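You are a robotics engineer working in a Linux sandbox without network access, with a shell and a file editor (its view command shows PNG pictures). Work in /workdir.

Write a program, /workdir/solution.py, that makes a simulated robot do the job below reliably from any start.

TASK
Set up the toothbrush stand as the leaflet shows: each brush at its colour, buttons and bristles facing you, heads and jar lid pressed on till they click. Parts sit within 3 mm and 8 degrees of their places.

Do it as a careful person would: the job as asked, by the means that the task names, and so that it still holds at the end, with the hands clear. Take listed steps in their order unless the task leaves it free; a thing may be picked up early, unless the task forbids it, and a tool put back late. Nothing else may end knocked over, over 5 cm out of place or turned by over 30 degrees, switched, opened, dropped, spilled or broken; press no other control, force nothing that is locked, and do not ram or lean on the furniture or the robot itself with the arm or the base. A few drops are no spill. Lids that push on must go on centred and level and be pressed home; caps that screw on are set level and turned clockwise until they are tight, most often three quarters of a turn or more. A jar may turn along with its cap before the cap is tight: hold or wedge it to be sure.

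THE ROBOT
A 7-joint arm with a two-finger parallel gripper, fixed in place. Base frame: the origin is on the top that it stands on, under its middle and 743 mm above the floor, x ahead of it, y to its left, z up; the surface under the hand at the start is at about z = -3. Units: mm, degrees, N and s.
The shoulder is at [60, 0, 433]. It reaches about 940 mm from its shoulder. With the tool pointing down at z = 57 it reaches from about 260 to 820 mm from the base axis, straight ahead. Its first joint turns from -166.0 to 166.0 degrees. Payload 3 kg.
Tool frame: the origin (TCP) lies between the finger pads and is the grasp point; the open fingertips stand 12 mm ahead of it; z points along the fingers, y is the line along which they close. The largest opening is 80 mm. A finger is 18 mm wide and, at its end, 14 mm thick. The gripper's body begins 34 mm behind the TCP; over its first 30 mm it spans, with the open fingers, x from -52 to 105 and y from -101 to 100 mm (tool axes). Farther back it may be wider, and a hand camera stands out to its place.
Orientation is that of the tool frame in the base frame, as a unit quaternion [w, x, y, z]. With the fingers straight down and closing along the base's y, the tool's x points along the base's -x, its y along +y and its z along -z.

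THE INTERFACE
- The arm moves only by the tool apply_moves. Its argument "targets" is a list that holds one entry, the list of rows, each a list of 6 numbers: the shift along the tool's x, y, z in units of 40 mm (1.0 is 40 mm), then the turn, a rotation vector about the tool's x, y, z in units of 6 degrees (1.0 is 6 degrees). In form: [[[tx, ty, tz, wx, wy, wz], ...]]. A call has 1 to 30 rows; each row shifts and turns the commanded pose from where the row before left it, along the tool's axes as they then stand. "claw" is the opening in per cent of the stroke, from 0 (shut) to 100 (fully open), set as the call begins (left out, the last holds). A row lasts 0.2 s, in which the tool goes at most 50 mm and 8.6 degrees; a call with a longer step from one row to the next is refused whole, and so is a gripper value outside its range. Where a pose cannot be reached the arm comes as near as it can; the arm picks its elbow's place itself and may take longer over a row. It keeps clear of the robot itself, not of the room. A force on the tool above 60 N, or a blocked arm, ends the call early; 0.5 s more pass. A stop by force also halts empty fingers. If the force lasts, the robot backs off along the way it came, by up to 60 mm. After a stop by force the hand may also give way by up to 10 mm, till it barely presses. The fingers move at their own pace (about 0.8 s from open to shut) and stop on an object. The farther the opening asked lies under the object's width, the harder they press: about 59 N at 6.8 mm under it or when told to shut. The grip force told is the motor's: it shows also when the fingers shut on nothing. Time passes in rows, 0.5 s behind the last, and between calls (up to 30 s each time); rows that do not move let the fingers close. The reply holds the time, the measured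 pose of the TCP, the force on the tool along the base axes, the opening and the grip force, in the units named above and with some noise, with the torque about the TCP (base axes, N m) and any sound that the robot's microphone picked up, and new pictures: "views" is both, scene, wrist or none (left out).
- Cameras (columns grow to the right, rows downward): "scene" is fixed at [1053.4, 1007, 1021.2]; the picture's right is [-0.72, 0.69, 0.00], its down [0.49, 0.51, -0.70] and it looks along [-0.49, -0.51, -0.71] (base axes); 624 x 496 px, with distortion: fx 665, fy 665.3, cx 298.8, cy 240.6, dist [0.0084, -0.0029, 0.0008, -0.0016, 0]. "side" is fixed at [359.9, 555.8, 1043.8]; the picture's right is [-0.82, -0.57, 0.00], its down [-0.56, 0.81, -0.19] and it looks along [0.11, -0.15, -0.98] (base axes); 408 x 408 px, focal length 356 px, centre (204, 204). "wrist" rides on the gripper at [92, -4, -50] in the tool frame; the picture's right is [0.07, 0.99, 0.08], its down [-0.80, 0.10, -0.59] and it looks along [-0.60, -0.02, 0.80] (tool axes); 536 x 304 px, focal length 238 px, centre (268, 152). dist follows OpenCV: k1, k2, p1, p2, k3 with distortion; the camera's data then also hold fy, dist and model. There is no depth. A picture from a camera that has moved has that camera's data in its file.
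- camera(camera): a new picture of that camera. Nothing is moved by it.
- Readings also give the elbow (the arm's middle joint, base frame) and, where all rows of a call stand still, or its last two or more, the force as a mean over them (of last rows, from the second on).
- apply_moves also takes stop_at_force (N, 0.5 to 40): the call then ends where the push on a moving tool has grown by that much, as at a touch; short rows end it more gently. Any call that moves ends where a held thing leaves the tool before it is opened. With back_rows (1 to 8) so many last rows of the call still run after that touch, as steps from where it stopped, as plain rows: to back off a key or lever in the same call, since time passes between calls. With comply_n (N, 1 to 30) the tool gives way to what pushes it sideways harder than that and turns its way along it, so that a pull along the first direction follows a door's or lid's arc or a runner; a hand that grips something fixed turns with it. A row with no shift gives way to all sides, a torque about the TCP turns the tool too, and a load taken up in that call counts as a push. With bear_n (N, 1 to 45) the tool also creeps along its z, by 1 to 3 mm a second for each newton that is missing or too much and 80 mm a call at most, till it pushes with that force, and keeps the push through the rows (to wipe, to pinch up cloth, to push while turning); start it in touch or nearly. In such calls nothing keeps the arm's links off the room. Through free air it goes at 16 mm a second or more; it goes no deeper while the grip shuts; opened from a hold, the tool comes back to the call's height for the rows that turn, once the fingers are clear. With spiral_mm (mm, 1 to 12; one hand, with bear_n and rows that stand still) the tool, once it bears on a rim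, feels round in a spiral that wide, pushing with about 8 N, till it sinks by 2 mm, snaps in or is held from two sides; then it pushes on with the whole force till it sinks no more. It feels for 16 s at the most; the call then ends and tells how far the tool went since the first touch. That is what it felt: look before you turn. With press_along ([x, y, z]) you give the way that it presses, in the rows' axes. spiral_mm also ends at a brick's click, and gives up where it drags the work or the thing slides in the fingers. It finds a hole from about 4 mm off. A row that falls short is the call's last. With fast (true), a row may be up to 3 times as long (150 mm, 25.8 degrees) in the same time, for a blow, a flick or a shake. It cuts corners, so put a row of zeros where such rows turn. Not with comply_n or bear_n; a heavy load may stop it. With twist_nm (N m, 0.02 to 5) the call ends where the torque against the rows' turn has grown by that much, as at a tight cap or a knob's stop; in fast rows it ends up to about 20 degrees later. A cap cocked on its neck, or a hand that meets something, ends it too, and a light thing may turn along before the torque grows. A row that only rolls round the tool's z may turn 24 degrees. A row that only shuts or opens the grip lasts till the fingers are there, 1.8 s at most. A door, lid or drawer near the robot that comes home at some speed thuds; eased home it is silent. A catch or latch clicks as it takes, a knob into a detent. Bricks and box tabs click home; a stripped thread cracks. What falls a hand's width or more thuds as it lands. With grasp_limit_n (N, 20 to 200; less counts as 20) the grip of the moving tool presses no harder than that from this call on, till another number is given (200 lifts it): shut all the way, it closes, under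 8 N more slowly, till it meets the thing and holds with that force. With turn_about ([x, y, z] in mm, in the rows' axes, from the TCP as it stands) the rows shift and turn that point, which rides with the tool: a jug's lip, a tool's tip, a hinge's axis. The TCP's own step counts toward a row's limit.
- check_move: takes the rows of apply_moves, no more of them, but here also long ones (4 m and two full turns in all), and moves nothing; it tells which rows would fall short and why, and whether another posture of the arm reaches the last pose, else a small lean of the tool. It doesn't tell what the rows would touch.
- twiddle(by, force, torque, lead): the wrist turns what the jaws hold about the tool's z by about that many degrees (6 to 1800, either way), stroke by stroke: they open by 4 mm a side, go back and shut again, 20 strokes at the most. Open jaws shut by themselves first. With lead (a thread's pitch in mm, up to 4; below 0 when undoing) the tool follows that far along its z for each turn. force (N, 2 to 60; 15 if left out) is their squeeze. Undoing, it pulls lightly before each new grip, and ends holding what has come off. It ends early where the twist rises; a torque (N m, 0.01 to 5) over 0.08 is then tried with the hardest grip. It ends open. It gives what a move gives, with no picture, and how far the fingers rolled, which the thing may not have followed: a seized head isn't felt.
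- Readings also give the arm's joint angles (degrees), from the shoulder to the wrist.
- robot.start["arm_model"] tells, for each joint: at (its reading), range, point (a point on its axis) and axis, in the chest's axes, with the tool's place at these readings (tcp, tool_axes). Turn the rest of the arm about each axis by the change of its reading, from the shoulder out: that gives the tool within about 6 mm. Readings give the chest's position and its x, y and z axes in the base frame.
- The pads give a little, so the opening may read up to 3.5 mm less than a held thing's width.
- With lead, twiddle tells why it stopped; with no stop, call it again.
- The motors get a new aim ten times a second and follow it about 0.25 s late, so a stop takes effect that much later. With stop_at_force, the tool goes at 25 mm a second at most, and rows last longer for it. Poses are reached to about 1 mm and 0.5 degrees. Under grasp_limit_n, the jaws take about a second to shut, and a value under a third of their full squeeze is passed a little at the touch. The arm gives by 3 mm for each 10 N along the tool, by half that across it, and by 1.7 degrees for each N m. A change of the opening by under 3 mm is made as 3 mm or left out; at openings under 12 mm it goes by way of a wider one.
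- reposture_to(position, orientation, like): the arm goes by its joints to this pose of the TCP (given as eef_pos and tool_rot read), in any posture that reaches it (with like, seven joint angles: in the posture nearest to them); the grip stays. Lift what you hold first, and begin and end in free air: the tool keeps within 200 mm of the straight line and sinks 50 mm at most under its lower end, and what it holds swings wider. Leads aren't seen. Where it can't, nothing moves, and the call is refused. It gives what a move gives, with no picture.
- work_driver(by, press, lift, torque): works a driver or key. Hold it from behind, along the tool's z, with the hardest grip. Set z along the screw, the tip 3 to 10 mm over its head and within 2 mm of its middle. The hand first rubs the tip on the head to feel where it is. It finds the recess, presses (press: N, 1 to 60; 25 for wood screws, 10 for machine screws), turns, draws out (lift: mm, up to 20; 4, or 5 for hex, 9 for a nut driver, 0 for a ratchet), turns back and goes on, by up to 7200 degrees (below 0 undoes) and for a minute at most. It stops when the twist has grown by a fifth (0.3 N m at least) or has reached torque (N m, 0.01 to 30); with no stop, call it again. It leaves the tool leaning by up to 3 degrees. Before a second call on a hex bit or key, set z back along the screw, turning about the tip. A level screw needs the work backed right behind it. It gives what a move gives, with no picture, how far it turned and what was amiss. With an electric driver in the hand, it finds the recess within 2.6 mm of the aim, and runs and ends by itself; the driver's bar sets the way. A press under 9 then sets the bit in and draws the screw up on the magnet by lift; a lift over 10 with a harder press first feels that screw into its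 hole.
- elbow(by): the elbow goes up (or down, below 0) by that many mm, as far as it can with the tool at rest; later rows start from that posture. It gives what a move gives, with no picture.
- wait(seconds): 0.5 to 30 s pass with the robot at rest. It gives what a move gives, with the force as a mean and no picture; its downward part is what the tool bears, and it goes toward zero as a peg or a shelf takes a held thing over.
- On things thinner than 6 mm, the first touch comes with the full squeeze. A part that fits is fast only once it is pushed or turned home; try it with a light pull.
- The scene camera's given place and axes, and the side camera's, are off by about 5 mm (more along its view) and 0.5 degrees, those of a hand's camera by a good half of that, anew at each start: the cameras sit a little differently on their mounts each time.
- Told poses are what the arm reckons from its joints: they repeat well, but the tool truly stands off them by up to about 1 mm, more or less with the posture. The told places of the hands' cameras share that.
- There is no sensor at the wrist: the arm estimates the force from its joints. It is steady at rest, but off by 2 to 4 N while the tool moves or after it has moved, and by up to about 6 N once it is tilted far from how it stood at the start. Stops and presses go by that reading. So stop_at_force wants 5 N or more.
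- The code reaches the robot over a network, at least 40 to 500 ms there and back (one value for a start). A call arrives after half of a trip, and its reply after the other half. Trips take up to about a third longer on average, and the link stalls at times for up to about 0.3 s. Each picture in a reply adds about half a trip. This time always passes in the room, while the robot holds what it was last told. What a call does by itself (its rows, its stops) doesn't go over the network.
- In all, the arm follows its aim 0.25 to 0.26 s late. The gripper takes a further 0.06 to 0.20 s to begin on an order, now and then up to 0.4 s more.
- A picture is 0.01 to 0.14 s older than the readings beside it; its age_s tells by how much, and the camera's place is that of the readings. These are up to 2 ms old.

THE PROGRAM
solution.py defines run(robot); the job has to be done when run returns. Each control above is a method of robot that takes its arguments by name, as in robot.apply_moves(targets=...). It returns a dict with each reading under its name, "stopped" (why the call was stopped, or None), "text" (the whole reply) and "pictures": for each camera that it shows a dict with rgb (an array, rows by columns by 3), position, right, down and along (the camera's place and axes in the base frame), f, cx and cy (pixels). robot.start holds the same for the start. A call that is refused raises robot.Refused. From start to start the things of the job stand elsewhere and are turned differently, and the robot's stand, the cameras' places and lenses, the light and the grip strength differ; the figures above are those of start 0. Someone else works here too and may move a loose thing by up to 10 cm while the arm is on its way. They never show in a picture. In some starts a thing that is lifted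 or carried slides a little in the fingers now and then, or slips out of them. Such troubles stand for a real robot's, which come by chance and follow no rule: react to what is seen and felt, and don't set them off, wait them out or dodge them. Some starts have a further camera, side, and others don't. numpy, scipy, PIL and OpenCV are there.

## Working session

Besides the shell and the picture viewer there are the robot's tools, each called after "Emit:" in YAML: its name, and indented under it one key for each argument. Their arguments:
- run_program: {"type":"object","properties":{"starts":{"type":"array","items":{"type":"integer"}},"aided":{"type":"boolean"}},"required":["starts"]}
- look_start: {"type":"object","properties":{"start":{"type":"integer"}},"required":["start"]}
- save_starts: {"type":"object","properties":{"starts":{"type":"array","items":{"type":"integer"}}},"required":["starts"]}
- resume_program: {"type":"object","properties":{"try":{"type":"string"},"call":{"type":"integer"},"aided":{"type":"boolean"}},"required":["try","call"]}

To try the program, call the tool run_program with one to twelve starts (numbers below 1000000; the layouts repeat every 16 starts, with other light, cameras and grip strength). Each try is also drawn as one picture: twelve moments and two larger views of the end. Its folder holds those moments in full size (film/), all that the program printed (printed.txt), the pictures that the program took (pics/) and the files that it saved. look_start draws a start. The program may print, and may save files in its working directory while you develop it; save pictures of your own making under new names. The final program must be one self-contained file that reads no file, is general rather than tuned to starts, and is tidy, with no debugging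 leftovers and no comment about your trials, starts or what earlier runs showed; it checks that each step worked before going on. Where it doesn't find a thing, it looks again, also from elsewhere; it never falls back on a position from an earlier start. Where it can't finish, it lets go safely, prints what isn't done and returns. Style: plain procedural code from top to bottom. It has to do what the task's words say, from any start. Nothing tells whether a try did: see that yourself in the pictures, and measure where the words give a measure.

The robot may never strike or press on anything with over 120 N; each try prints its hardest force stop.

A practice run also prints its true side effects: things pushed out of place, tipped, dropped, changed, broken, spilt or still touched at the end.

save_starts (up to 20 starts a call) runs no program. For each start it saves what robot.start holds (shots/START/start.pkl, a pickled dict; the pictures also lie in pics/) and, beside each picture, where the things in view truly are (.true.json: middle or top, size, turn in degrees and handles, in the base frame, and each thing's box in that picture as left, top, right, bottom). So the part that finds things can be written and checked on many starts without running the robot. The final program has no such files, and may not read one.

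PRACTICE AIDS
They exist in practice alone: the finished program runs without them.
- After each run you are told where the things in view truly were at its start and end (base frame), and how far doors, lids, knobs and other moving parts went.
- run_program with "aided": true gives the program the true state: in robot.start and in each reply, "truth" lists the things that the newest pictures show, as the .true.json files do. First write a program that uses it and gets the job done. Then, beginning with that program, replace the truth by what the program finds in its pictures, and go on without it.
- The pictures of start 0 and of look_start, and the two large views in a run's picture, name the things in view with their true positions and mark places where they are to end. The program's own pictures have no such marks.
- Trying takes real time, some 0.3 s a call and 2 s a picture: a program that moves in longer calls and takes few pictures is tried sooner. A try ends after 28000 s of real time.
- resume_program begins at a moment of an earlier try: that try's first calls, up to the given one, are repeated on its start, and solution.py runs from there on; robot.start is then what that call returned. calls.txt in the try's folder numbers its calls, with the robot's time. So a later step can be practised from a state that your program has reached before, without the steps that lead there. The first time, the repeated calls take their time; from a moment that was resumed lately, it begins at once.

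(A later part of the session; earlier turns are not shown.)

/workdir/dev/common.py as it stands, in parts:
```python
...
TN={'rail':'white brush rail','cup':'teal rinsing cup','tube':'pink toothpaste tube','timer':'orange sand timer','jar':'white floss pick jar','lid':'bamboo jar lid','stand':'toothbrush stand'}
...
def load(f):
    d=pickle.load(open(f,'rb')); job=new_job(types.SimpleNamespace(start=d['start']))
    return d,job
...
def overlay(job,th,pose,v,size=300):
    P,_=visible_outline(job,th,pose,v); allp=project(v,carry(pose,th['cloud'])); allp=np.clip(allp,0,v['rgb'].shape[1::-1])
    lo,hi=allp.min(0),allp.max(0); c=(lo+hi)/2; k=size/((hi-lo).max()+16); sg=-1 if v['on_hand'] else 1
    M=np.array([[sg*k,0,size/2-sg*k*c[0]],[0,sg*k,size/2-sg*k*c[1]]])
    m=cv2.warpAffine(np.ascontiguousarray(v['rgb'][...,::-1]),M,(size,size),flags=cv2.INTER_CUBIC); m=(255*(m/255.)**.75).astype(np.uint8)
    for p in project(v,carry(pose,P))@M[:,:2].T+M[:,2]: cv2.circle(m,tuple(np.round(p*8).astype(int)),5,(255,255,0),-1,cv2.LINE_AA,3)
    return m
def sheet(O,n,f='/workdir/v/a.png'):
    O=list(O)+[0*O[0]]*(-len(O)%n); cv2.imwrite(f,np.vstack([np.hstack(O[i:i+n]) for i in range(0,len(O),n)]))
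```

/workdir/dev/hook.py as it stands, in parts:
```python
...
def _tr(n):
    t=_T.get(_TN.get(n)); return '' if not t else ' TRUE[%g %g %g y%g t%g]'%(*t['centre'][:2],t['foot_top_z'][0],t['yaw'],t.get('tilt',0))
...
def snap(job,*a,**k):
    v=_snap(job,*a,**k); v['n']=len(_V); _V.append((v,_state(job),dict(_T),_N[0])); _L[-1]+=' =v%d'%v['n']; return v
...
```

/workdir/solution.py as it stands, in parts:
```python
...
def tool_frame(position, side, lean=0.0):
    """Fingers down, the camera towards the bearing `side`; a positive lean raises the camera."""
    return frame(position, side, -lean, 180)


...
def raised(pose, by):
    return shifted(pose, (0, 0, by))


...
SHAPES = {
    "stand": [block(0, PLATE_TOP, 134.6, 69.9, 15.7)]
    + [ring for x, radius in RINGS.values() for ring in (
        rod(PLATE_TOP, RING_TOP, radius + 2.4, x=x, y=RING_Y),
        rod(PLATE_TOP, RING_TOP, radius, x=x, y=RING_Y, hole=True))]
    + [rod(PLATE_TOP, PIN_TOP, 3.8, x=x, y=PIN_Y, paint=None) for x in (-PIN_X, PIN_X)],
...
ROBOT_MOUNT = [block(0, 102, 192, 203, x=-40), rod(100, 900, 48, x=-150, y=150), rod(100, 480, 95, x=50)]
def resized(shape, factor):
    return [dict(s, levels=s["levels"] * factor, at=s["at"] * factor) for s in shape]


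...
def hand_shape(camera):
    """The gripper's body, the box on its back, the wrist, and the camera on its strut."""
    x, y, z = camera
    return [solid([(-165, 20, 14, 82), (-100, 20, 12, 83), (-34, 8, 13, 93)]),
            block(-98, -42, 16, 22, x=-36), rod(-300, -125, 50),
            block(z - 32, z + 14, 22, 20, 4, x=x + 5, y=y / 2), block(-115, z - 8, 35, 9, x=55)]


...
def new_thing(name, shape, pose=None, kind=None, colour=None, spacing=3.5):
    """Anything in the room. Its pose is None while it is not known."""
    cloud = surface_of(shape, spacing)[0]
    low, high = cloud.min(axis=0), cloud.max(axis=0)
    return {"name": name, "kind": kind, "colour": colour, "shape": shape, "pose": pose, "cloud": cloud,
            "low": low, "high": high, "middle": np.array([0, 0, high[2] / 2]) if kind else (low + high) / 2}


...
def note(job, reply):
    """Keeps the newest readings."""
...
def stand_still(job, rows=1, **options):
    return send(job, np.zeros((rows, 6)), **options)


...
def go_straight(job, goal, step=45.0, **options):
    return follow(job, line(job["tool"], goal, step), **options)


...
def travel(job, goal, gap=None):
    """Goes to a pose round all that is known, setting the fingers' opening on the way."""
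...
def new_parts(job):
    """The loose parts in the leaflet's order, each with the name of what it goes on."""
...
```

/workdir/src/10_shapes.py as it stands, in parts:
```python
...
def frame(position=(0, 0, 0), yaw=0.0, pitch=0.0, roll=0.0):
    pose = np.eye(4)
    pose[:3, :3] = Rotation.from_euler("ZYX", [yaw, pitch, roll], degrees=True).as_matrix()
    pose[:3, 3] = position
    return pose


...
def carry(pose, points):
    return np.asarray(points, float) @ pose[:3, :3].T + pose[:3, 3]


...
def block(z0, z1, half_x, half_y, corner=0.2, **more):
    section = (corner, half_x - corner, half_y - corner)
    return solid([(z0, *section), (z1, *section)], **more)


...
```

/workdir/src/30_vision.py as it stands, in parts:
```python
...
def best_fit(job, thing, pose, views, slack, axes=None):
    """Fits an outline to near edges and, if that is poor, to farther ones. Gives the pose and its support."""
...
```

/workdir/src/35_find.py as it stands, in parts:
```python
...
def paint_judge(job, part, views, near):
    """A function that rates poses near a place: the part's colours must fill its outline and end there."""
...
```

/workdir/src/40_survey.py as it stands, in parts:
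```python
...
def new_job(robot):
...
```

```bash
cd /workdir && cat > lg.sh <<'E'
#!/bin/sh
# usage: lg.sh run 'from-regex' 'to-regex' [width]
awk "/$2/{f=1} f{print} f&&/$3/{exit}" /workdir/runs/$1/log.txt | sed 's/ apply / /; s/stop_at_force/saf/; s/grasp_limit_n/gl/; s/views=wrist/pic/; s/: the force on the tool.*//; s/  */ /g' | cut -c1-${4:-150}
E
chmod +x lg.sh; ./lg.sh 009_start4 'pick_up red head' 'pick_up yellow head'; echo; ./lg.sh 009_start4 'pick_up tube' 'pick_up timer'; echo; ./lg.sh 009_start4 'pick_up lid' 'xxxx' | head -26; head -c 1500 runs/009_start4/texts.txt
```

```text
 129 pick_up red head P[685.9 99.5 2.7 y162.1 t0.0]
 129 size_up red head P[685.9 99.5 2.7 y162.1 t0.0]
 130 . n18 claw=100.00 p[702.7 95.4 185.3] F[-1.3 -1.1 2.1] gap79.9 g0 
 131 . n1 pic p[702.6 95.5 185.1] F[-1.4 -1.1 1.9] gap79.9 g0 =v34
 131 fit red head (v34) P[685.9 99.5 2.7 y162.1 t0.0] -> P[685.8 99.7 2.7 y162.6 t0.0] 0.71 TRUE[686 101 3 y162 t0]
 131 /size_up -> v34 P[685.8 99.7 2.7 y162.6 t0.0] TRUE[686 101 3 y162 t0]
 131 choose_hold red head P[361.3 267.8 127.5 y134.3 t0.0] P[685.8 99.7 2.7 y162.6 t0.0] -> (T[0.0 -3.7 58.5 s0.0 l0.0] 0) P[685.8 99.7 2.7 y162.6 t0.
 132 . n3 claw=40.83 p[686.5 103. 98.7] F[-2.1 -0.2 -0.9] gap32.2 g0 
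 133 . n1 pic p[686.5 103. 98.7] F[-2.1 -0.2 -0.9] gap32.2 g0 =v35
 133 fit red head (v35) P[685.8 99.7 2.7 y162.6 t0.0] -> P[685.7 99.7 2.7 y159.4 t0.0] 0.69 TRUE[686 101 3 y162 t0]
 133 fit red head (v34 v35) P[685.7 99.7 2.7 y159.4 t0.0] -> P[685.7 99.7 2.7 y159.7 t0.0] 0.69 TRUE[686 101 3 y162 t0]
 134 . n2 p[686.9 104.1 89.3] F[-0.8 0.4 -2.1] gap32.2 g0 
 135 . n7 saf=8 p[687.1 103. 61.2] F[ 1.6 -0.1 -1.9] gap32.2 g0 
 136 . n2 claw=0 gl=200 p[687. 103.1 61.3] F[ 1.4 -0.2 -1.6] gap12.9 g42 
 137 . n5 p[687.8 103.2 96.5] F[ 0.6 -1.1 -3.3] gap12.9 g42 
 137 /pick_up -> 0 P[686.5 99.7 37.9 y159.7 t0.0] TRUE[687 102 38 y160 t1]
 137 put_in red head 0 P[686.5 99.7 37.9 y159.7 t0.0]
 138 . n17 p[363.9 270.8 216.8] F[-1.5 -0.8 -0.3] gap12.6 g42 
 139 . n1 pic p[363.9 270.7 217. ] F[-1.5 -0.8 -0.4] gap12.6 g42 =v36
 139 fit red head (v36) P[361.0 268.1 158.4 y134.3 t0.2] -> P[361.3 269.3 158.4 y133.9 t0.7] 0.80 TRUE[362 270 158 y134 t1]
 139 fit red handle (v36) P[361.8 267.7 10.3 y134.3 t0.2] -> P[361.9 267.5 10.3 y134.3 t0.2] 0.77 TRUE[361 267 11 y134 t0]
 140 . n2 p[364. 269.6 205.5] F[-1.1 -0.8 -0.5] gap12.6 g42 
 141 . n2 p[364.5 269.2 206.3] F[-1.1 0.2 -1. ] gap12.6 g42 
 142 . n2 p[364.8 269.2 206.1] F[-2. 0.2 -1.1] gap12.6 g42 
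 143 . n2 p[364.5 270.5 205. ] F[-0.9 -0.4 -0.6] gap12.6 g42 
 144 . n2 p[363.9 269.6 206. ] F[-1.1 0.5 -1.1] gap12.6 g42 
 145 . n17 saf=6 p[363.8 269.6 190.4] F[ 1. 1.2 -2.3] gap12.6 g42 stopped in row 15
 146 . n10 bear_n=40 press_along=(-0.00 0.01 1.00) p[367.1 272.9 186.3] F[-2.8 -0.7 40.5] gap12.6 g42 heard: snap
 146 /put_in -> None P[364.4 270.7 127.7 y134.4 t0.2] TRUE[365 271 128 y135 t1]
 147 . n2 claw=41.11 p[367.1 272.8 185.8] F[ 0.9 -0.9 0.2] gap32.6 g0 
 148 . n4 p[363.9 269.2 212.8] F[ 0.2 -0.3 -2.5] gap32.6 g0 
 149 . n1 pic p[363.8 269.3 212.5] F[ 0.2 -0.3 -2.4] gap32.6 g0 =v37
 149 fit red head (v37) P[364.4 270.7 127.7 y134.4 t0.2] -> P[361.7 269.2 127.6 y134.0 t0.2] 0.67 TRUE[364 269 128 y135 t0]
 149 pick_up yellow head P[618.0 162.1 2.6 y126.0 t0.0]

 228 pick_up tube P[193.7 604.6 2.7 y34.0 t0.0]
 228 size_up tube P[193.7 604.6 2.7 y34.0 t0.0]
 229 . n13 claw=100.00 p[180.7 596.4 204.1] F[ 0.6 -1.5 -1.9] gap79.9 g0 
 230 . n1 pic p[180.8 596.3 204. ] F[ 0.5 -1.5 -1.7] gap79.9 g0 =v54
 230 fit tube (v54) P[193.7 604.6 2.7 y34.0 t0.0] -> P[192.9 604.8 2.7 y34.0 t0.0] 0.63 TRUE[193 604 4 y-146 t0]
 230 /size_up -> v54 P[192.9 604.8 2.7 y34.0 t0.0] TRUE[193 604 4 y-146 t0]
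 230 choose_hold tube P[367.5 360.2 9.2 y134.3 t0.0] P[192.9 604.8 2.7 y34.0 t0.0] -> (T[-0.0 0.0 91.6 s-90.0 l10.0] 0) P[192.9 604.8 2.7 y34.0 t0.0] 
 231 . n14 claw=77.12 p[192.6 605.1 133.3] F[-0.8 -0.4 0.8] gap61.0 g0 
 232 . n1 pic p[192.6 605.1 133.4] F[-0.8 -0.4 0.8] gap61.0 g0 =v55
 232 fit tube (v55) P[192.9 604.8 2.7 y34.0 t0.0] -> P[193.0 604.7 3.0 y34.4 t0.0] 0.80 TRUE[193 604 4 y-146 t0]
 232 fit tube (v54 v55) P[193.0 604.7 3.0 y34.4 t0.0] -> P[193.1 604.7 3.1 y34.5 t0.0] 0.75 TRUE[193 604 4 y-146 t0]
 233 . n2 p[193.6 604.7 123. ] F[0.3 0.3 2.2] gap61.0 g0 
 234 . n7 saf=8 p[192.8 604.6 94.2] F[0.1 1.5 1.5] gap61.0 g0 
 235 . n2 claw=0 gl=20 p[192.8 604.7 94.7] F[ 0.2 1.1 -0.3] gap26.3 g13 
 235 !! Trouble('the fingers missed the tube')
 235 pick_up timer P[143.9 706.1 2.9 y-0.0 t0.0]

 271 pick_up lid P[177.2 752.6 2.3 y0.0 t0.0]
 271 size_up lid P[177.2 752.6 2.3 y0.0 t0.0]
 272 . elbow n0 by=100 p[289.7 440.3 78.1] F[ 0.6 -0.3 -4. ] gap56.2 g0 
 273 . n9 claw=100.00 p[156.7 746.3 203.8] F[-0.9 -0.7 -0.9] gap79.9 g0 
 274 . n1 pic p[157. 746.3 203.9] F[-0.9 -0.7 -0.2] gap79.9 g0 =v64
 274 fit lid (v64) P[177.2 752.6 2.3 y0.0 t0.0] -> P[176.9 752.2 2.3 y0.0 t0.0] 0.94 TRUE[177 752 4 y141 t0]
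 274 /size_up -> v64 P[176.9 752.2 2.3 y0.0 t0.0] TRUE[177 752 4 y141 t0]
 274 choose_hold lid P[289.6 440.4 42.4 y133.9 t0.0] P[176.9 752.2 2.3 y0.0 t0.0] -> (T[-0.0 -0.0 19.0 s180.0 l20.0] 130) P[176.9 752.2 2.3 y0.0 t0.0]
 275 . n19 claw=76.23 p[176.7 752.6 41.1] F[-1.4 0.6 0.3] gap61.0 g0 
 276 . n1 pic p[176.7 752.4 40.9] F[-1.5 0.3 0.3] gap61.0 g0 =v65
 276 fit lid (v65) P[176.9 752.2 2.3 y0.0 t0.0] -> P[177.7 752.0 2.5 y-0.0 t0.0] 0.57 TRUE[177 752 4 y141 t0]
 276 fit lid (v64 v65) P[177.7 752.0 2.5 y-0.0 t0.0] -> P[177.2 752.0 2.8 y-0.0 t0.0] 0.66 TRUE[177 752 4 y141 t0]
 277 . n2 p[177. 751.3 32.3] F[-0.9 0.2 1.2] gap61.0 g0 
 278 . n4 saf=8 p[178. 751.9 22.1] F[-0.7 1.7 -0.4] gap61.0 g0 
 279 . n2 claw=0 gl=200 p[177.8 752.1 22.2] F[-0.6 1.8 -0.3] gap40.0 g42 
 280 . n5 p[177.5 752.7 57.3] F[ 0.1 1. -2.3] gap40.0 g42 
 280 /pick_up -> 130 P[176.9 752.7 37.9 y0.1 t0.1] TRUE[177 753 39 y141 t0]
 280 put_in lid 130 P[176.9 752.7 37.9 y0.1 t0.1]
 281 . elbow n0 by=100 p[177.2 752.1 56. ] F[ 0.2 1. -1.5] gap40.0 g42 
 282 . n30 p[254.8 531.2 176.9] F[ 1.4 0.2 -1.9] gap40.0 g42 
 283 . n15 p[287.9 439.9 82.3] F[ 0.3 -2. -2. ] gap40.0 g42 
 284 . n1 pic p[288.1 439.7 82.6] F[ 0.3 -2.2 -2.4] gap40.0 g42 =v66
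 284 fit lid (v66) P[288.2 440.3 63.2 y-96.5 t0.2] -> P[288.2 439.9 63.4 y-96.5 t1.4] 0.65 TRUE[288 440 64 y44 t0]
 284 fit jar (v66) P[289.6 440.4 9.1 y-36.5 t0.2] -> P[288.8 440.1 9.1 y-36.5 t0.2] 0.63 TRUE[289 440 11 y136 t0]
 285 . n2 p[288.5 439.3 70.3] F[-0.6 -2.1 -2.8] gap40.0 g42 
 286 . n2 p[288.6 439.4 70.2] F[ 0. -1.5 -2.9] gap40.0 g42 
clock: 335.2
eef_pos: [367.1, 272.9, 186.3]
tool_rot: [-0.002, 0.383, 0.924, -0.006]
ft_force: [-2.8, -0.7, 40.5]
mean force: [-2.17, -1.0, 32.19]
torque: [-0.27, 0.59, 0.03]
finger_gap: 12.6
grip_force: 42.1
joint angles: [32.1, 8.5, 8.7, 153.5, -4.0, 18.9, 89.6]
elbow: [160.8, 77.9, 733.0]
joints allow a turn about the tool's z of: [80.0, -340.0]
chest position: [-0.2, 0.1, 433.1]
chest axes: [[1.0, 0.0, 0.0005], [0.0, 1.0, 0.0004], [-0.0005, -0.0004, 1.0]]
heard: snap

clock: 367.7
eef_pos: [326.8, 315.8, 186.4]
tool_rot: [-0.004, 0.394, 0.919, -0.009]
ft_force: [-3.6, -4.3, 40.3]
mean force: [-3.31, -3.89, 36.36]
torque: [-0.25, 0.25, -0.04]
finger_gap: 12.6
grip_force: 41.8
joint angles: [40.3, 8.9, 8.7, 152.7, -3.7, 19.6, 98.9]
elbow: [151.1, 92.9, 732.9]
joints allow a turn about the tool's z of: [70.0, -350.0]
chest position: [-0.2, 0.0, 433.1]
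chest axes: [[1.0, 0.0, 0.0004], [0.0, 1.0, 0.0004], [-0.0004, -0.0004, 1.0]]

clock: 405.3
eef_pos: [286.7, 356.5, 186.0]
tool_rot: [0.001, 0.383, 0.924, -0.008]
ft_force: [-3.5, -3.6, 40.5]
mean force: [-3.11, -2.83, 32.58]
torque: [-0.48, 0.27, -0.02]
finger_gap: 12.6
grip_force: 42.1
joint angles: [52.2, 9.8, 4.8, 151.2, -3.2, 20.0, 105.2]
elbow: [136.9, 111.1, 730.1]
joints allow a turn about the tool's z of: [60.0, -360.0]
chest position: [-0.1, 0.0, 433.1]
chest axes: [[1.0, 0.0, 0.0004], [0.0, 1.0, 0.0005], [-0.0004, -0.0005, 1.0]]
heard: snap

clock: 442.8
eef_pos: [245.3, 394.4, 185.5]
tool_rot: [0.003, -0.379, 0.926,
```

View /workdir/runs/009_start4/film.png

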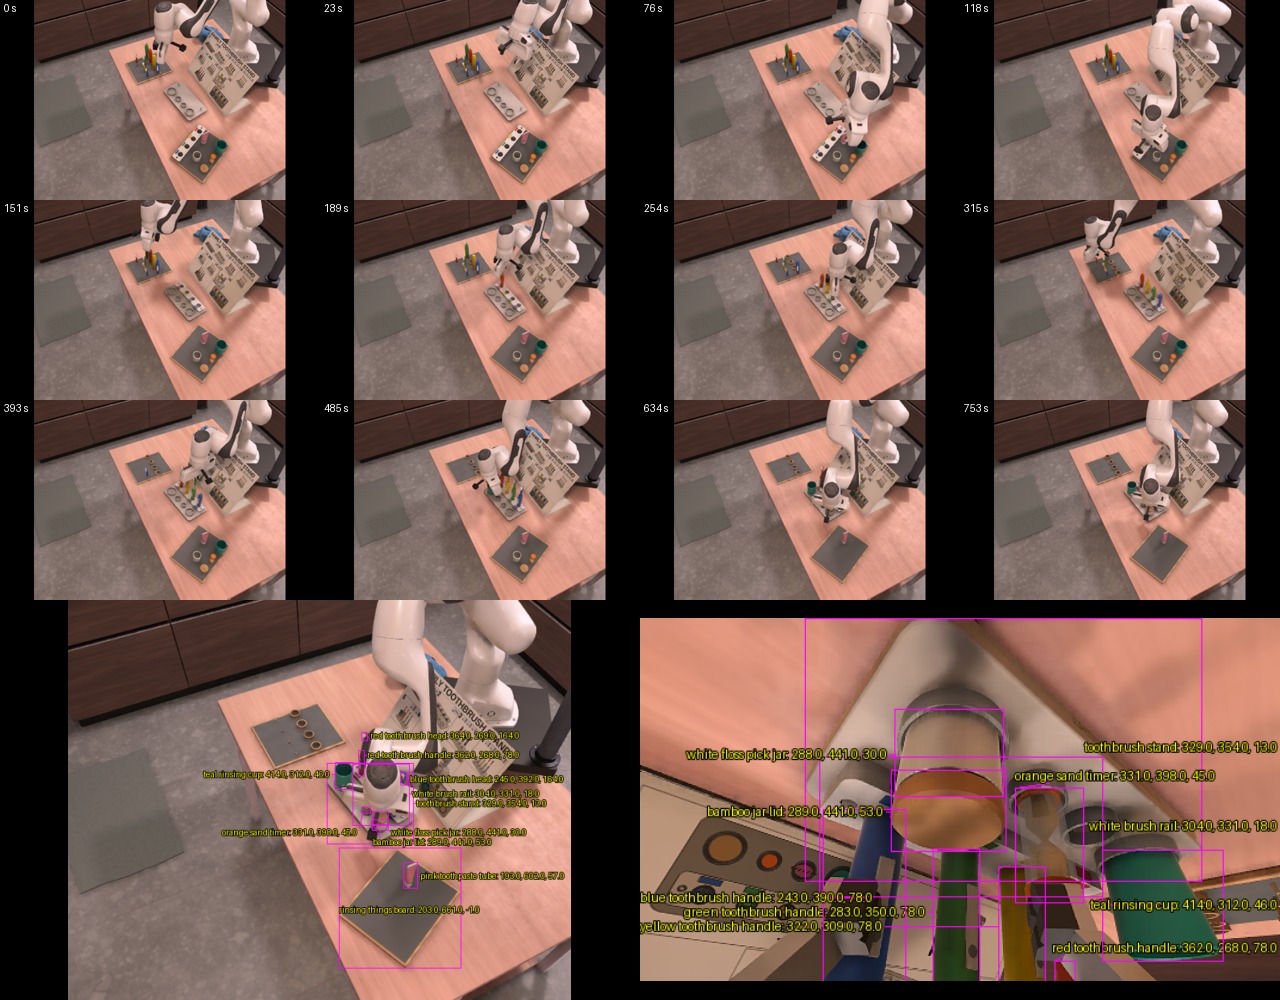

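```bash
cd /workdir && grep -h "heard" runs/009_start*/log.txt | sed 's/  */ /g' | cut -c1-170; ./lg.sh 009_start4 'pick_up lid' 'xxxx' | grep saf=6 | head -5; ./lg.sh 009_start0 'pick_up lid' 'xxxx' | grep "saf=6\|bear\|put_in\|fit"; grep -h "claw=0" runs/009_start*/log.txt | sed 's/.*grasp_limit_n=//; s/ p\[.*gap/ /' | tr '\n' ';'
cat > dev/resume.py <<'E'
# usage: resume.py run name part experiment.py  -> builds solution.py that restores the job at that state
import sys,pickle,base64,zlib,glob
run,name,part,exp=sys.argv[1:5]; nth=int(sys.argv[5]) if len(sys.argv)>5 else 0
R=pickle.load(open(f'/workdir/runs/{run}/rec.pkl','rb'))
n,p,call,state=[s for s in R['states'] if s[0]==name and s[1]==part][nth]
st={k:v for k,v in R['start'].items() if k not in('pictures','truth')}
blob=base64.b64encode(zlib.compress(pickle.dumps((st,state)))).decode()
src=''.join(open(f).read() for f in sorted(glob.glob('/workdir/src/[1-9]*.py')))
src+=f'''

def restore(robot):
    import pickle,base64,zlib
    st,job=pickle.loads(zlib.decompress(base64.b64decode("{blob}")))
    now=robot.start; robot.start=st; job['robot']=robot; T=job['things']; job['things']={{}}
    for n,t in T.items():
        th=new_thing(n,ROBOT_MOUNT,spacing=14) if n=='robot' else new_thing(n,t['shape'],spacing=10) if n=='leaflet' else new_thing(n,resized(SHAPES['stand'],job['size']),None,'stand') if n=='stand' else None
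        if th: job['things'][n]=th
    job['parts']=new_parts(job)
    for n,t in T.items(): job['things'][n].update(t)
    job['hand']=new_thing("hand", hand_shape(job["mount"][:3, 3]), spacing=25)
    job['held']=job['held'] and job['things'][job['held']]
    note(job,now); return job
'''+open(exp).read()+open('/workdir/dev/hook.py').read()
open('/workdir/solution.py','w').write(src); print('call',call)
E
cat > dev/x1.py <<'E'
def run(robot):
    job=restore(robot); part=job['things']['tube']
    hold=tool_frame((0,0,91.6),-90,10); goal=part['pose']@hold
    travel(job,raised(goal,40),60); go_straight(job,goal,5)
    for g in (46,42,39,36,33):
        r=stand_still(job,2,claw=g/0.8,grasp_limit_n=20); snap(job); print(g,r['finger_gap'],r['grip_force'],job['gap'],job['reply']['grip_force'],r['text'].split('\n')[-1][:60])
    stand_still(job,2,claw=75); go_straight(job,raised(goal,80)); snap(job)
E
python dev/resume.py 009_start4 pick_up tube dev/x1.py; sed -n 226,231p runs/009_start4/calls.txt | cut -c1-100
```

```text
 164 . apply n10 bear_n=40 press_along=(-0.35 0.01 0.94) p[531.4 291.6 209.4] F[-2. -1.4 40.4] gap12.8 g59 heard: snap
 182 . apply n10 bear_n=40 press_along=(-0.00 0.00 1.00) p[479.5 263.9 210.1] F[-1.9 -0.7 38.3] gap12.6 g59 heard: snap
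 202 . apply n10 bear_n=40 press_along=(0.01 0.01 1.00) p[425.7 236.8 198. ] F[-3. -3.5 39.8] gap13.4 g60 heard: snap
 223 . apply n10 bear_n=40 press_along=(-0.18 0.00 0.98) p[374.3 205.5 209.1] F[-4.2 -0.1 42.1] gap10.1 g58 heard: snap
 293 . apply n10 bear_n=40 press_along=(-0.01 -0.01 1.00) p[ 96.9 354.8 60.8] F[-1.5 -4. 39.2] gap42.0 g59 heard: snap
 146 . apply n10 bear_n=40 press_along=(-0.00 0.01 1.00) p[367.1 272.9 186.3] F[-2.8 -0.7 40.5] gap12.6 g42 heard: snap
 163 . apply n17 stop_at_force=6 p[324.3 312.7 186.8] F[0. 0. 4.] gap12.6 g42 heard: snap
 184 . apply n10 bear_n=40 press_along=(0.01 0.02 1.00) p[286.7 356.5 186. ] F[-3.5 -3.6 40.5] gap12.6 g42 heard: snap
 204 . apply n10 bear_n=40 press_along=(0.00 0.00 1.00) p[245.3 394.4 185.5] F[-1.9 -4. 41. ] gap10.4 g42 heard: snap
 290 . n9 saf=6 p[288.7 439.9 64.8] F[1.9 0.1 0.8] gap40.0 g43 stopped in row 7
 297 . n9 saf=6 p[289.6 440.1 64.5] F[ 0.4 -0.2 0. ] gap40.0 g41 stopped in row 7
 304 . n9 saf=6 p[289.2 440.2 64.7] F[ 1. -0.2 -1.1] gap40.0 g42 stopped in row 7
 311 . n10 saf=6 p[288.1 440.5 64.5] F[ 1.6 -1.2 1.1] gap40.0 g42 stopped in row 8
 318 . n9 saf=6 p[287.8 439.3 64.6] F[ 0.4 -1.3 1.9] gap40.0 g42 stopped in row 6
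 277 fit lid (v62) P[54.0 434.5 5.0 y0.0 t0.0] -> P[54.6 434.1 5.0 y0.0 t0.0] 0.89 TRUE[54 435 7 y66 t0]
 279 fit lid (v63) P[54.6 434.1 5.0 y0.0 t0.0] -> P[53.3 434.2 5.3 y-0.0 t0.0] 0.80 TRUE[54 435 7 y66 t0]
 279 fit lid (v62 v63) P[53.3 434.2 5.3 y-0.0 t0.0] -> P[53.7 434.2 5.7 y-0.0 t0.0] 0.76 TRUE[54 435 7 y66 t0]
 283 put_in lid 310 P[53.9 432.8 40.6 y-0.0 t0.1]
 286 fit lid (v64) P[97.2 353.7 60.8 y157.0 t0.1] -> P[98.0 353.5 60.9 y157.0 t0.4] 0.55 TRUE[97 354 62 y-138 t0]
 286 fit jar (v64) P[97.4 353.2 5.7 y-0.0 t0.0] -> P[97.3 353.5 5.7 y-0.0 t0.0] 0.88 TRUE[97 353 7 y113 t0]
 292 . n10 saf=6 p[ 96.5 353.5 62.3] F[-0.3 1.2 1.8] gap42.0 g59 stopped in row 7
 293 . n10 bear_n=40 press_along=(-0.01 -0.01 1.00) p[ 96.9 354.8 60.8] F[-1.5 -4. 39.2] gap42.0 g59 heard: snap
 293 /put_in -> None P[97.5 354.8 41.2 y156.8 t0.2] TRUE[97 355 42 y-138 t0]
 296 fit lid (v65) P[97.5 354.8 41.2 y156.8 t0.2] -> P[97.5 355.1 41.4 y156.8 t0.2] 0.89 TRUE[97 355 42 y-138 t0]
200 48.9 g59  ;200 23.5 g59  ;200 22.7 g59  ;200 22.7 g60  ;200 22.7 g59  ;200 13.0 g59  ;200 12.6 g59  ;200 13.4 g59  ;200 10.1 g59  ;20 55.9 g17  ;25 25.6 g23  ;200 42.0 g59  ;200 46.6 g42  ;200 21.1 g43  ;200 22.9 g43  ;200 21.5 g42  ;200 21.1 g42  ;200 12.9 g42  ;200 12.6 g43  ;200 12.6 g42  ;200 10.7 g42  ;20 54.0 g17  ;20 26.3 g13  ;25 24.1 g25  ;30 40.3 g25  ;200 40.0 g42  ;call 228
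226 484.6 s apply_moves
227 486.1 s apply_moves
228 487.0 s apply_moves
229 490.6 s apply_moves
230 491.5 s apply_moves
231 495.3 s apply_moves
```

Emit:
resume_program:
  try: "009_start4"
  call: 228
  aided: true

```text
start 4: the program ran to its end; ended at 510 s after 15 calls; force stops 0; side effects: none; picture: runs/010_start4/film.png
truly, at the start (base frame, mm): toothbrush stand middle [329.0, 354.0, 13.0], turned 134.0 degrees; white brush rail middle [265.0, 626.0, 12.0], turned 61.0 degrees; red toothbrush handle middle [591.0, 89.0, 70.0], turned 124.0 degrees; red toothbrush head middle [686.0, 101.0, 39.0], turned 162.0 degrees; yellow toothbrush handle middle [558.0, 132.0, 70.0], turned 21.0 degrees; yellow toothbrush head middle [619.0, 163.0, 39.0], turned 125.0 degrees; green toothbrush handle middle [624.0, 45.0, 70.0], turned 29.0 degrees; green toothbrush head middle [627.0, 113.0, 39.0], turned 131.0 degrees; blue toothbrush handle middle [525.0, 176.0, 70.0], turned -177.0 degrees; blue toothbrush head middle [589.0, 209.0, 39.0], turned 120.0 degrees; teal rinsing cup middle [109.0, 639.0, 39.0], turned 73.0 degrees; pink toothpaste tube middle [193.0, 604.0, 57.0], turned -146.0 degrees; orange sand timer middle [144.0, 705.0, 38.0], turned -34.0 degrees; white floss pick jar middle [221.0, 701.0, 24.0], turned 173.0 degrees; bamboo jar lid middle [177.0, 752.0, 12.0], turned 141.0 degrees; toothbrush board middle [597.0, 128.0, 4.0], turned 127.0 degrees
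truly, at the end (base frame, mm): toothbrush stand middle [329.0, 354.0, 13.0], turned 134.0 degrees; white brush rail middle [304.0, 331.0, 18.0], turned 134.0 degrees; red toothbrush handle middle [362.0, 268.0, 78.0], turned 135.0 degrees; red toothbrush head middle [364.0, 270.0, 164.0], turned 135.0 degrees; yellow toothbrush handle middle [322.0, 309.0, 78.0], turned 132.0 degrees; yellow toothbrush head middle [324.0, 311.0, 164.0], turned 134.0 degrees; green toothbrush handle middle [282.0, 350.0, 78.0], turned 133.0 degrees; green toothbrush head middle [284.0, 351.0, 164.0], turned 135.0 degrees; blue toothbrush handle middle [243.0, 390.0, 78.0], turned 135.0 degrees; blue toothbrush head middle [245.0, 392.0, 164.0], turned 135.0 degrees; teal rinsing cup middle [414.0, 312.0, 46.0], turned 98.0 degrees; pink toothpaste tube middle [193.0, 604.0, 57.0], turned -146.0 degrees; orange sand timer middle [144.0, 705.0, 38.0], turned -34.0 degrees; white floss pick jar middle [221.0, 701.0, 24.0], turned 173.0 degrees; bamboo jar lid middle [177.0, 752.0, 12.0], turned 141.0 degrees; rinsing things board middle [203.0, 661.0, -1.0], turned 151.0 degrees
46 45.5 0.1 45.5 0.2 chest axes: [[1.0, 0.0, 0.0], [0.0, 1.0, 0.0], [0.0, 0.0, 1.
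42 42.5 0.1 42.5 0.1 chest axes: [[1.0, 0.0, 0.0], [0.0, 1.0, 0.0], [0.0, 0.0, 1.
39 38.9 0.6 38.9 0.4 stopped in row 2: the held thing left the tool; the commande
36 35.5 3.8 35.5 3.7 stopped in row 2: the held thing left the tool; the commande
33 33.3 6.0 33.3 6.3 chest axes: [[1.0, 0.0, 0.0], [0.0, 1.0, 0.0], [0.0, 0.0, 1.
calls 15 pics 6 cpu 1
```

```bash
cd /workdir && ./lg.sh 009_start0 'put_in green head' 'pick_up blue head' | grep -v " n2 p";  ./lg.sh 009_start0 'pick_up blue handle' '\/put_in' | grep "button\|choose\|put_in"; ./lg.sh 009_start0 'pick_up jar' 'pick_up lid' | grep fit
```

```text
 193 put_in green head 0 P[663.7 389.2 41.1 y168.4 t0.0]
 194 . n17 p[420.9 235.6 228. ] F[-1.5 1.5 -0.3] gap13.4 g59 
 195 . n1 pic p[420.8 235.8 228.3] F[-1.4 1.3 -0.3] gap13.4 g59 =v45
 195 fit green head (v45) P[423.1 232.7 167.9 y-153.7 t0.3] -> P[423.0 233.1 168.0 y-154.0 t0.1] 0.79 TRUE[422 234 168 y-154 t1]
 195 fit green handle (v45) P[423.0 232.5 14.1 y-152.9 t0.4] -> P[423.5 232.7 14.1 y-152.9 t0.4] 0.69 TRUE[424 232 14 y-152 t0]
 201 . n17 saf=6 p[422.4 235.2 211.4] F[-0.8 0.6 1.7] gap13.4 g59 stopped in row 8
 202 . n10 bear_n=40 press_along=(0.01 0.01 1.00) p[425.7 236.8 198. ] F[-3. -3.5 39.8] gap13.4 g60 heard: snap
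 202 /put_in -> None P[428.5 233.8 137.7 y-153.3 t0.5] TRUE[427 235 138 y-153 t0]
 203 . n2 claw=41.82 p[425.5 236.9 198.4] F[-0.3 1.3 0.9] gap33.4 g0 
 204 . n4 p[421.6 234.4 226.5] F[-1.4 0.6 0.1] gap33.4 g0 
 205 . n1 pic p[421.8 234.3 226.4] F[-1.3 0.3 0.2] gap33.4 g0 =v46
 205 fit green head (v46) P[428.5 233.8 137.7 y-153.3 t0.5] -> P[427.9 233.0 137.7 y-153.8 t0.5] 0.70 TRUE[424 233 138 y-153 t1]
 205 pick_up blue head P[722.0 410.3 5.8 y-154.7 t0.0]
 127 button_turn blue handle (v30) P[789.1 362.0 6.2 y-178.0 t0.0] -> (-35 False) P[789.1 362.0 6.2 y-178.0 t0.0] TRUE[789 362 7 y23 t0]
 129 button_turn blue handle (v30 v31) P[788.8 362.2 6.2 y147.0 t0.0] -> (0 True) P[788.8 362.2 6.2 y147.0 t0.0] TRUE[789 362 7 y23 t0]
 129 choose_hold blue handle P[370.7 204.9 13.7 y-153.3 t0.0] P[788.8 362.2 6.2 y147.0 t0.0] -> (T[-0.0 0.0 114.9 s60.0 l10.0] 0) P[788.8 362.2 6.2 y1
 136 put_in blue handle 0 P[789.1 362.9 41.7 y147.0 t0.1]
 144 /put_in -> None P[370.0 203.9 14.3 y-153.1 t0.3] TRUE[370 204 14 y83 t1]
 271 fit jar (v60) P[97.1 353.2 5.7 y-0.0 t0.0] -> P[97.4 353.2 5.7 y-0.0 t0.0] 0.95 TRUE[97 353 7 y113 t0]
 275 fit jar (v61) P[97.4 353.2 5.7 y-0.0 t0.0] -> P[97.1 352.9 5.7 y-0.0 t0.0] 0.70 TRUE[97 353 7 y113 t0]
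```

```bash
cd /workdir && cat >> dev/common.py <<'E'
def rec(run):
    return pickle.load(open(f'/workdir/runs/{run}/rec.pkl','rb'))
def job_at(R,state):
    import copy
    job=new_job(types.SimpleNamespace(start=R['start'])); T=state['things']
    job.update(copy.deepcopy({k:v for k,v in state.items() if k!='things'}))
    if 'leaflet' in T: job['things']['leaflet']=new_thing('leaflet',T['leaflet']['shape'],spacing=10)
    if 'stand' in T: job['things']['stand']=new_thing('stand',resized(SHAPES['stand'],job['size']),None,'stand')
    job['parts']=new_parts(job)
    for n,t in T.items():
        if n in job['things']: job['things'][n].update(copy.deepcopy(t))
    job['held']=job['held'] and job['things'][job['held']]
    return job
def at(R,n):
    v,s,T,call=R['views'][n]; return dict(v),job_at(R,s),T
def show(v,k=1.0,txt=''):
    m=np.ascontiguousarray(v['rgb'][::-1,::-1,::-1] if v['on_hand'] else v['rgb'][...,::-1]); m=cv2.resize(m,(int(536*k),int(304*k)),interpolation=cv2.INTER_CUBIC); m=(255*(m/255.)**.8).astype(np.uint8); cv2.putText(m,txt or 'v%d'%v['n'],(3,15),0,.5,(255,255,255)); return m
E
python - <<'E'
exec(open('/workdir/dev/common.py').read())
R=rec('009_start0')
sheet([show(R['views'][n][0],1.1) for n in (30,31,61,45,46,64)],3)
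E
cat > dev/x1.py <<'E'
def run(robot):
    job=restore(robot); part=job['things']['tube']
    hold=tool_frame((0,0,84),180,0); goal=part['pose']@hold
    travel(job,raised(goal,50),40); go_straight(job,goal,5)
    for g in (22,19,16,13,10,7):
        r=stand_still(job,2,claw=g/0.8,grasp_limit_n=20); snap(job); print(g,r['finger_gap'],r['grip_force'],job['gap'],job['reply']['grip_force'],r['stopped'])
        if job['reply']['grip_force']>4: break
    f0=robot.wait(seconds=1)['ft_force']
    print(go_straight(job,raised(goal,30),10)); snap(job); print(f0,robot.wait(seconds=1)['ft_force'],_tr('tube'))
    go_straight(job,goal,5)
    stand_still(job,2,claw=50); go_straight(job,raised(goal,80)); snap(job)
E
python dev/resume.py 009_start4 pick_up tube dev/x1.py
```

```text
call 228
```

View /workdir/v/a.png

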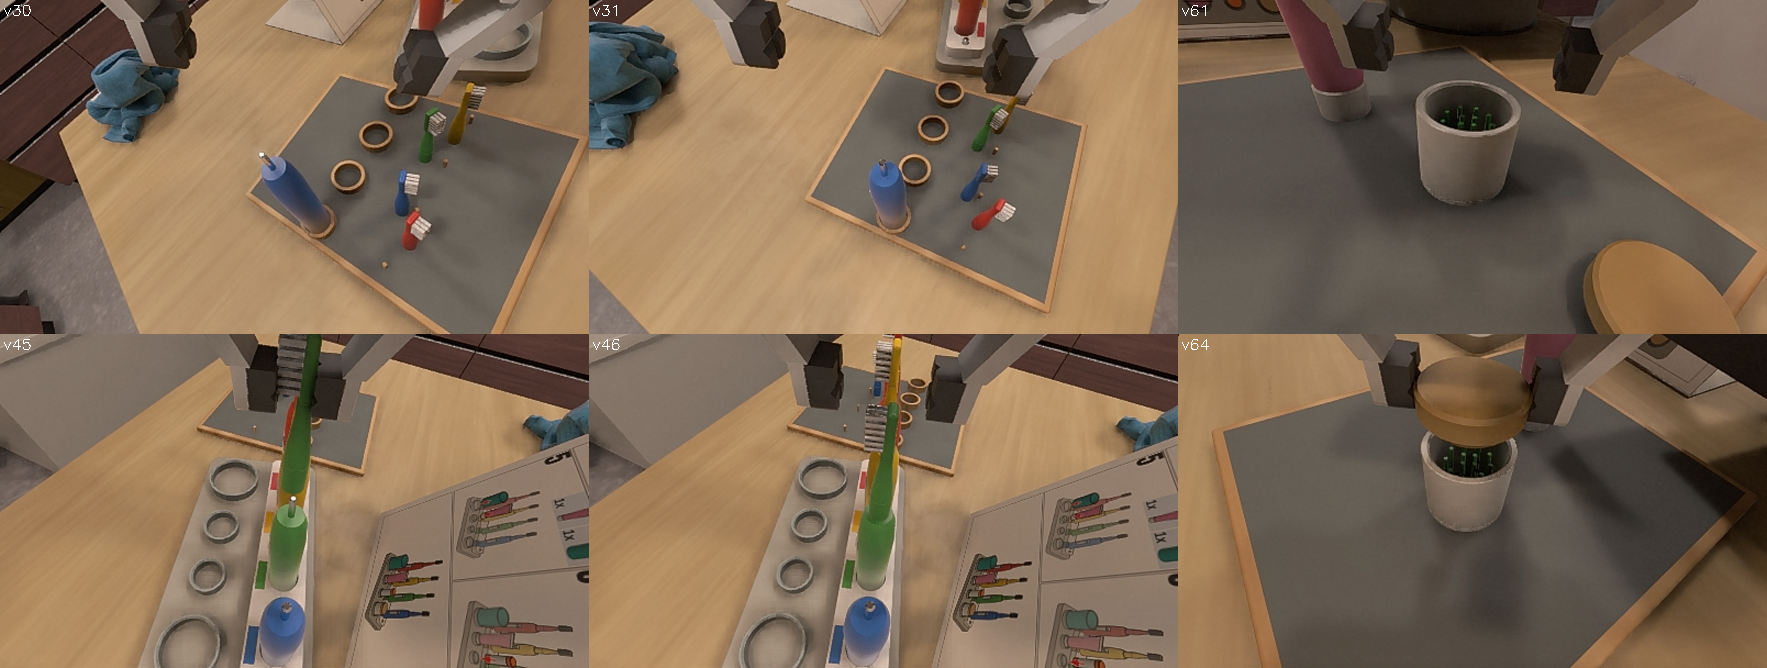

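Emit:
resume_program:
  try: "009_start4"
  call: 228
  aided: true

```text
start 4: the program ran to its end; ended at 521 s after 21 calls; force stops 0; side effects: none; picture: runs/011_start4/film.png
truly, at the start (base frame, mm): toothbrush stand middle [329.0, 354.0, 13.0], turned 134.0 degrees; white brush rail middle [265.0, 626.0, 12.0], turned 61.0 degrees; red toothbrush handle middle [591.0, 89.0, 70.0], turned 124.0 degrees; red toothbrush head middle [686.0, 101.0, 39.0], turned 162.0 degrees; yellow toothbrush handle middle [558.0, 132.0, 70.0], turned 21.0 degrees; yellow toothbrush head middle [619.0, 163.0, 39.0], turned 125.0 degrees; green toothbrush handle middle [624.0, 45.0, 70.0], turned 29.0 degrees; green toothbrush head middle [627.0, 113.0, 39.0], turned 131.0 degrees; blue toothbrush handle middle [525.0, 176.0, 70.0], turned -177.0 degrees; blue toothbrush head middle [589.0, 209.0, 39.0], turned 120.0 degrees; teal rinsing cup middle [109.0, 639.0, 39.0], turned 73.0 degrees; pink toothpaste tube middle [193.0, 604.0, 57.0], turned -146.0 degrees; orange sand timer middle [144.0, 705.0, 38.0], turned -34.0 degrees; white floss pick jar middle [221.0, 701.0, 24.0], turned 173.0 degrees; bamboo jar lid middle [177.0, 752.0, 12.0], turned 141.0 degrees; toothbrush board middle [597.0, 128.0, 4.0], turned 127.0 degrees
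truly, at the end (base frame, mm): toothbrush stand middle [329.0, 354.0, 13.0], turned 134.0 degrees; white brush rail middle [304.0, 331.0, 18.0], turned 134.0 degrees; red toothbrush handle middle [362.0, 268.0, 78.0], turned 135.0 degrees; red toothbrush head middle [364.0, 270.0, 164.0], turned 135.0 degrees; yellow toothbrush handle middle [322.0, 309.0, 78.0], turned 132.0 degrees; yellow toothbrush head middle [324.0, 311.0, 164.0], turned 134.0 degrees; green toothbrush handle middle [282.0, 350.0, 78.0], turned 133.0 degrees; green toothbrush head middle [284.0, 351.0, 164.0], turned 135.0 degrees; blue toothbrush handle middle [243.0, 390.0, 78.0], turned 135.0 degrees; blue toothbrush head middle [245.0, 392.0, 164.0], turned 135.0 degrees; teal rinsing cup middle [414.0, 312.0, 46.0], turned 98.0 degrees; pink toothpaste tube middle [193.0, 604.0, 57.0], turned -146.0 degrees; orange sand timer middle [144.0, 705.0, 38.0], turned -34.0 degrees; white floss pick jar middle [221.0, 701.0, 24.0], turned 173.0 degrees; bamboo jar lid middle [177.0, 752.0, 12.0], turned 141.0 degrees; rinsing things board middle [203.0, 661.0, -1.0], turned 151.0 degrees
22 21.8 0.1 21.8 0.0 None
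19 18.9 0.1 18.9 0.0 None
16 15.9 0.0 15.9 0.0 None
13 12.9 0.3 12.9 0.9 None
10 10.7 5.2 10.7 5.0 None
True
[1.3, 0.1, 1.2] [0.0, -1.2, -1.6]  TRUE[194 604 35 y-147 t0]
calls 21 pics 7 cpu 1
```

```bash
cd /workdir && python - <<'E'
exec(open('/workdir/dev/common.py').read())
O=[]
for run,ns in (('009_start0',(18,19,20,22)),('009_start4',(18,19,20,22))):
  R=rec(run)
  for n in ns:
    v,job,T=at(R,n); h=job['things']['red handle' if n<22 else 'yellow handle']
    pose,s=best_fit(job,h,h['pose'],[v],(2,2,.2)); pose=frame(pose[:3,3],T[TN[h['name']]]['yaw'])
    b=new_thing('button',resized([block(42,86,5.5,1.0,y=-13.2)],job['size']),None,'button'); h['pose']=pose
    O.append(overlay(job,b,pose,v,400))
sheet(O,4)
R=rec('009_start0')
for n in (60,61,64):
    v,job,T=at(R,n); p=job['things']['jar']; print(paint_judge(job,p,[v],carry(p['pose'],p['middle']))([p['pose']]),job['grey'],v['rgb'][150,270],v['rgb'][60,270])
E
```

```text
[0.55] {'wrist': array([163., 140., 119.]), 'scene': array([167., 145., 133.])} [61 55 49] [89 81 69]
[0.24] {'wrist': array([163., 140., 119.]), 'scene': array([167., 145., 133.])} [66 56 45] [68 60 53]
[0.39] {'wrist': array([163., 140., 119.]), 'scene': array([167., 145., 133.])} [107  88  72] [52 47 41]
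```

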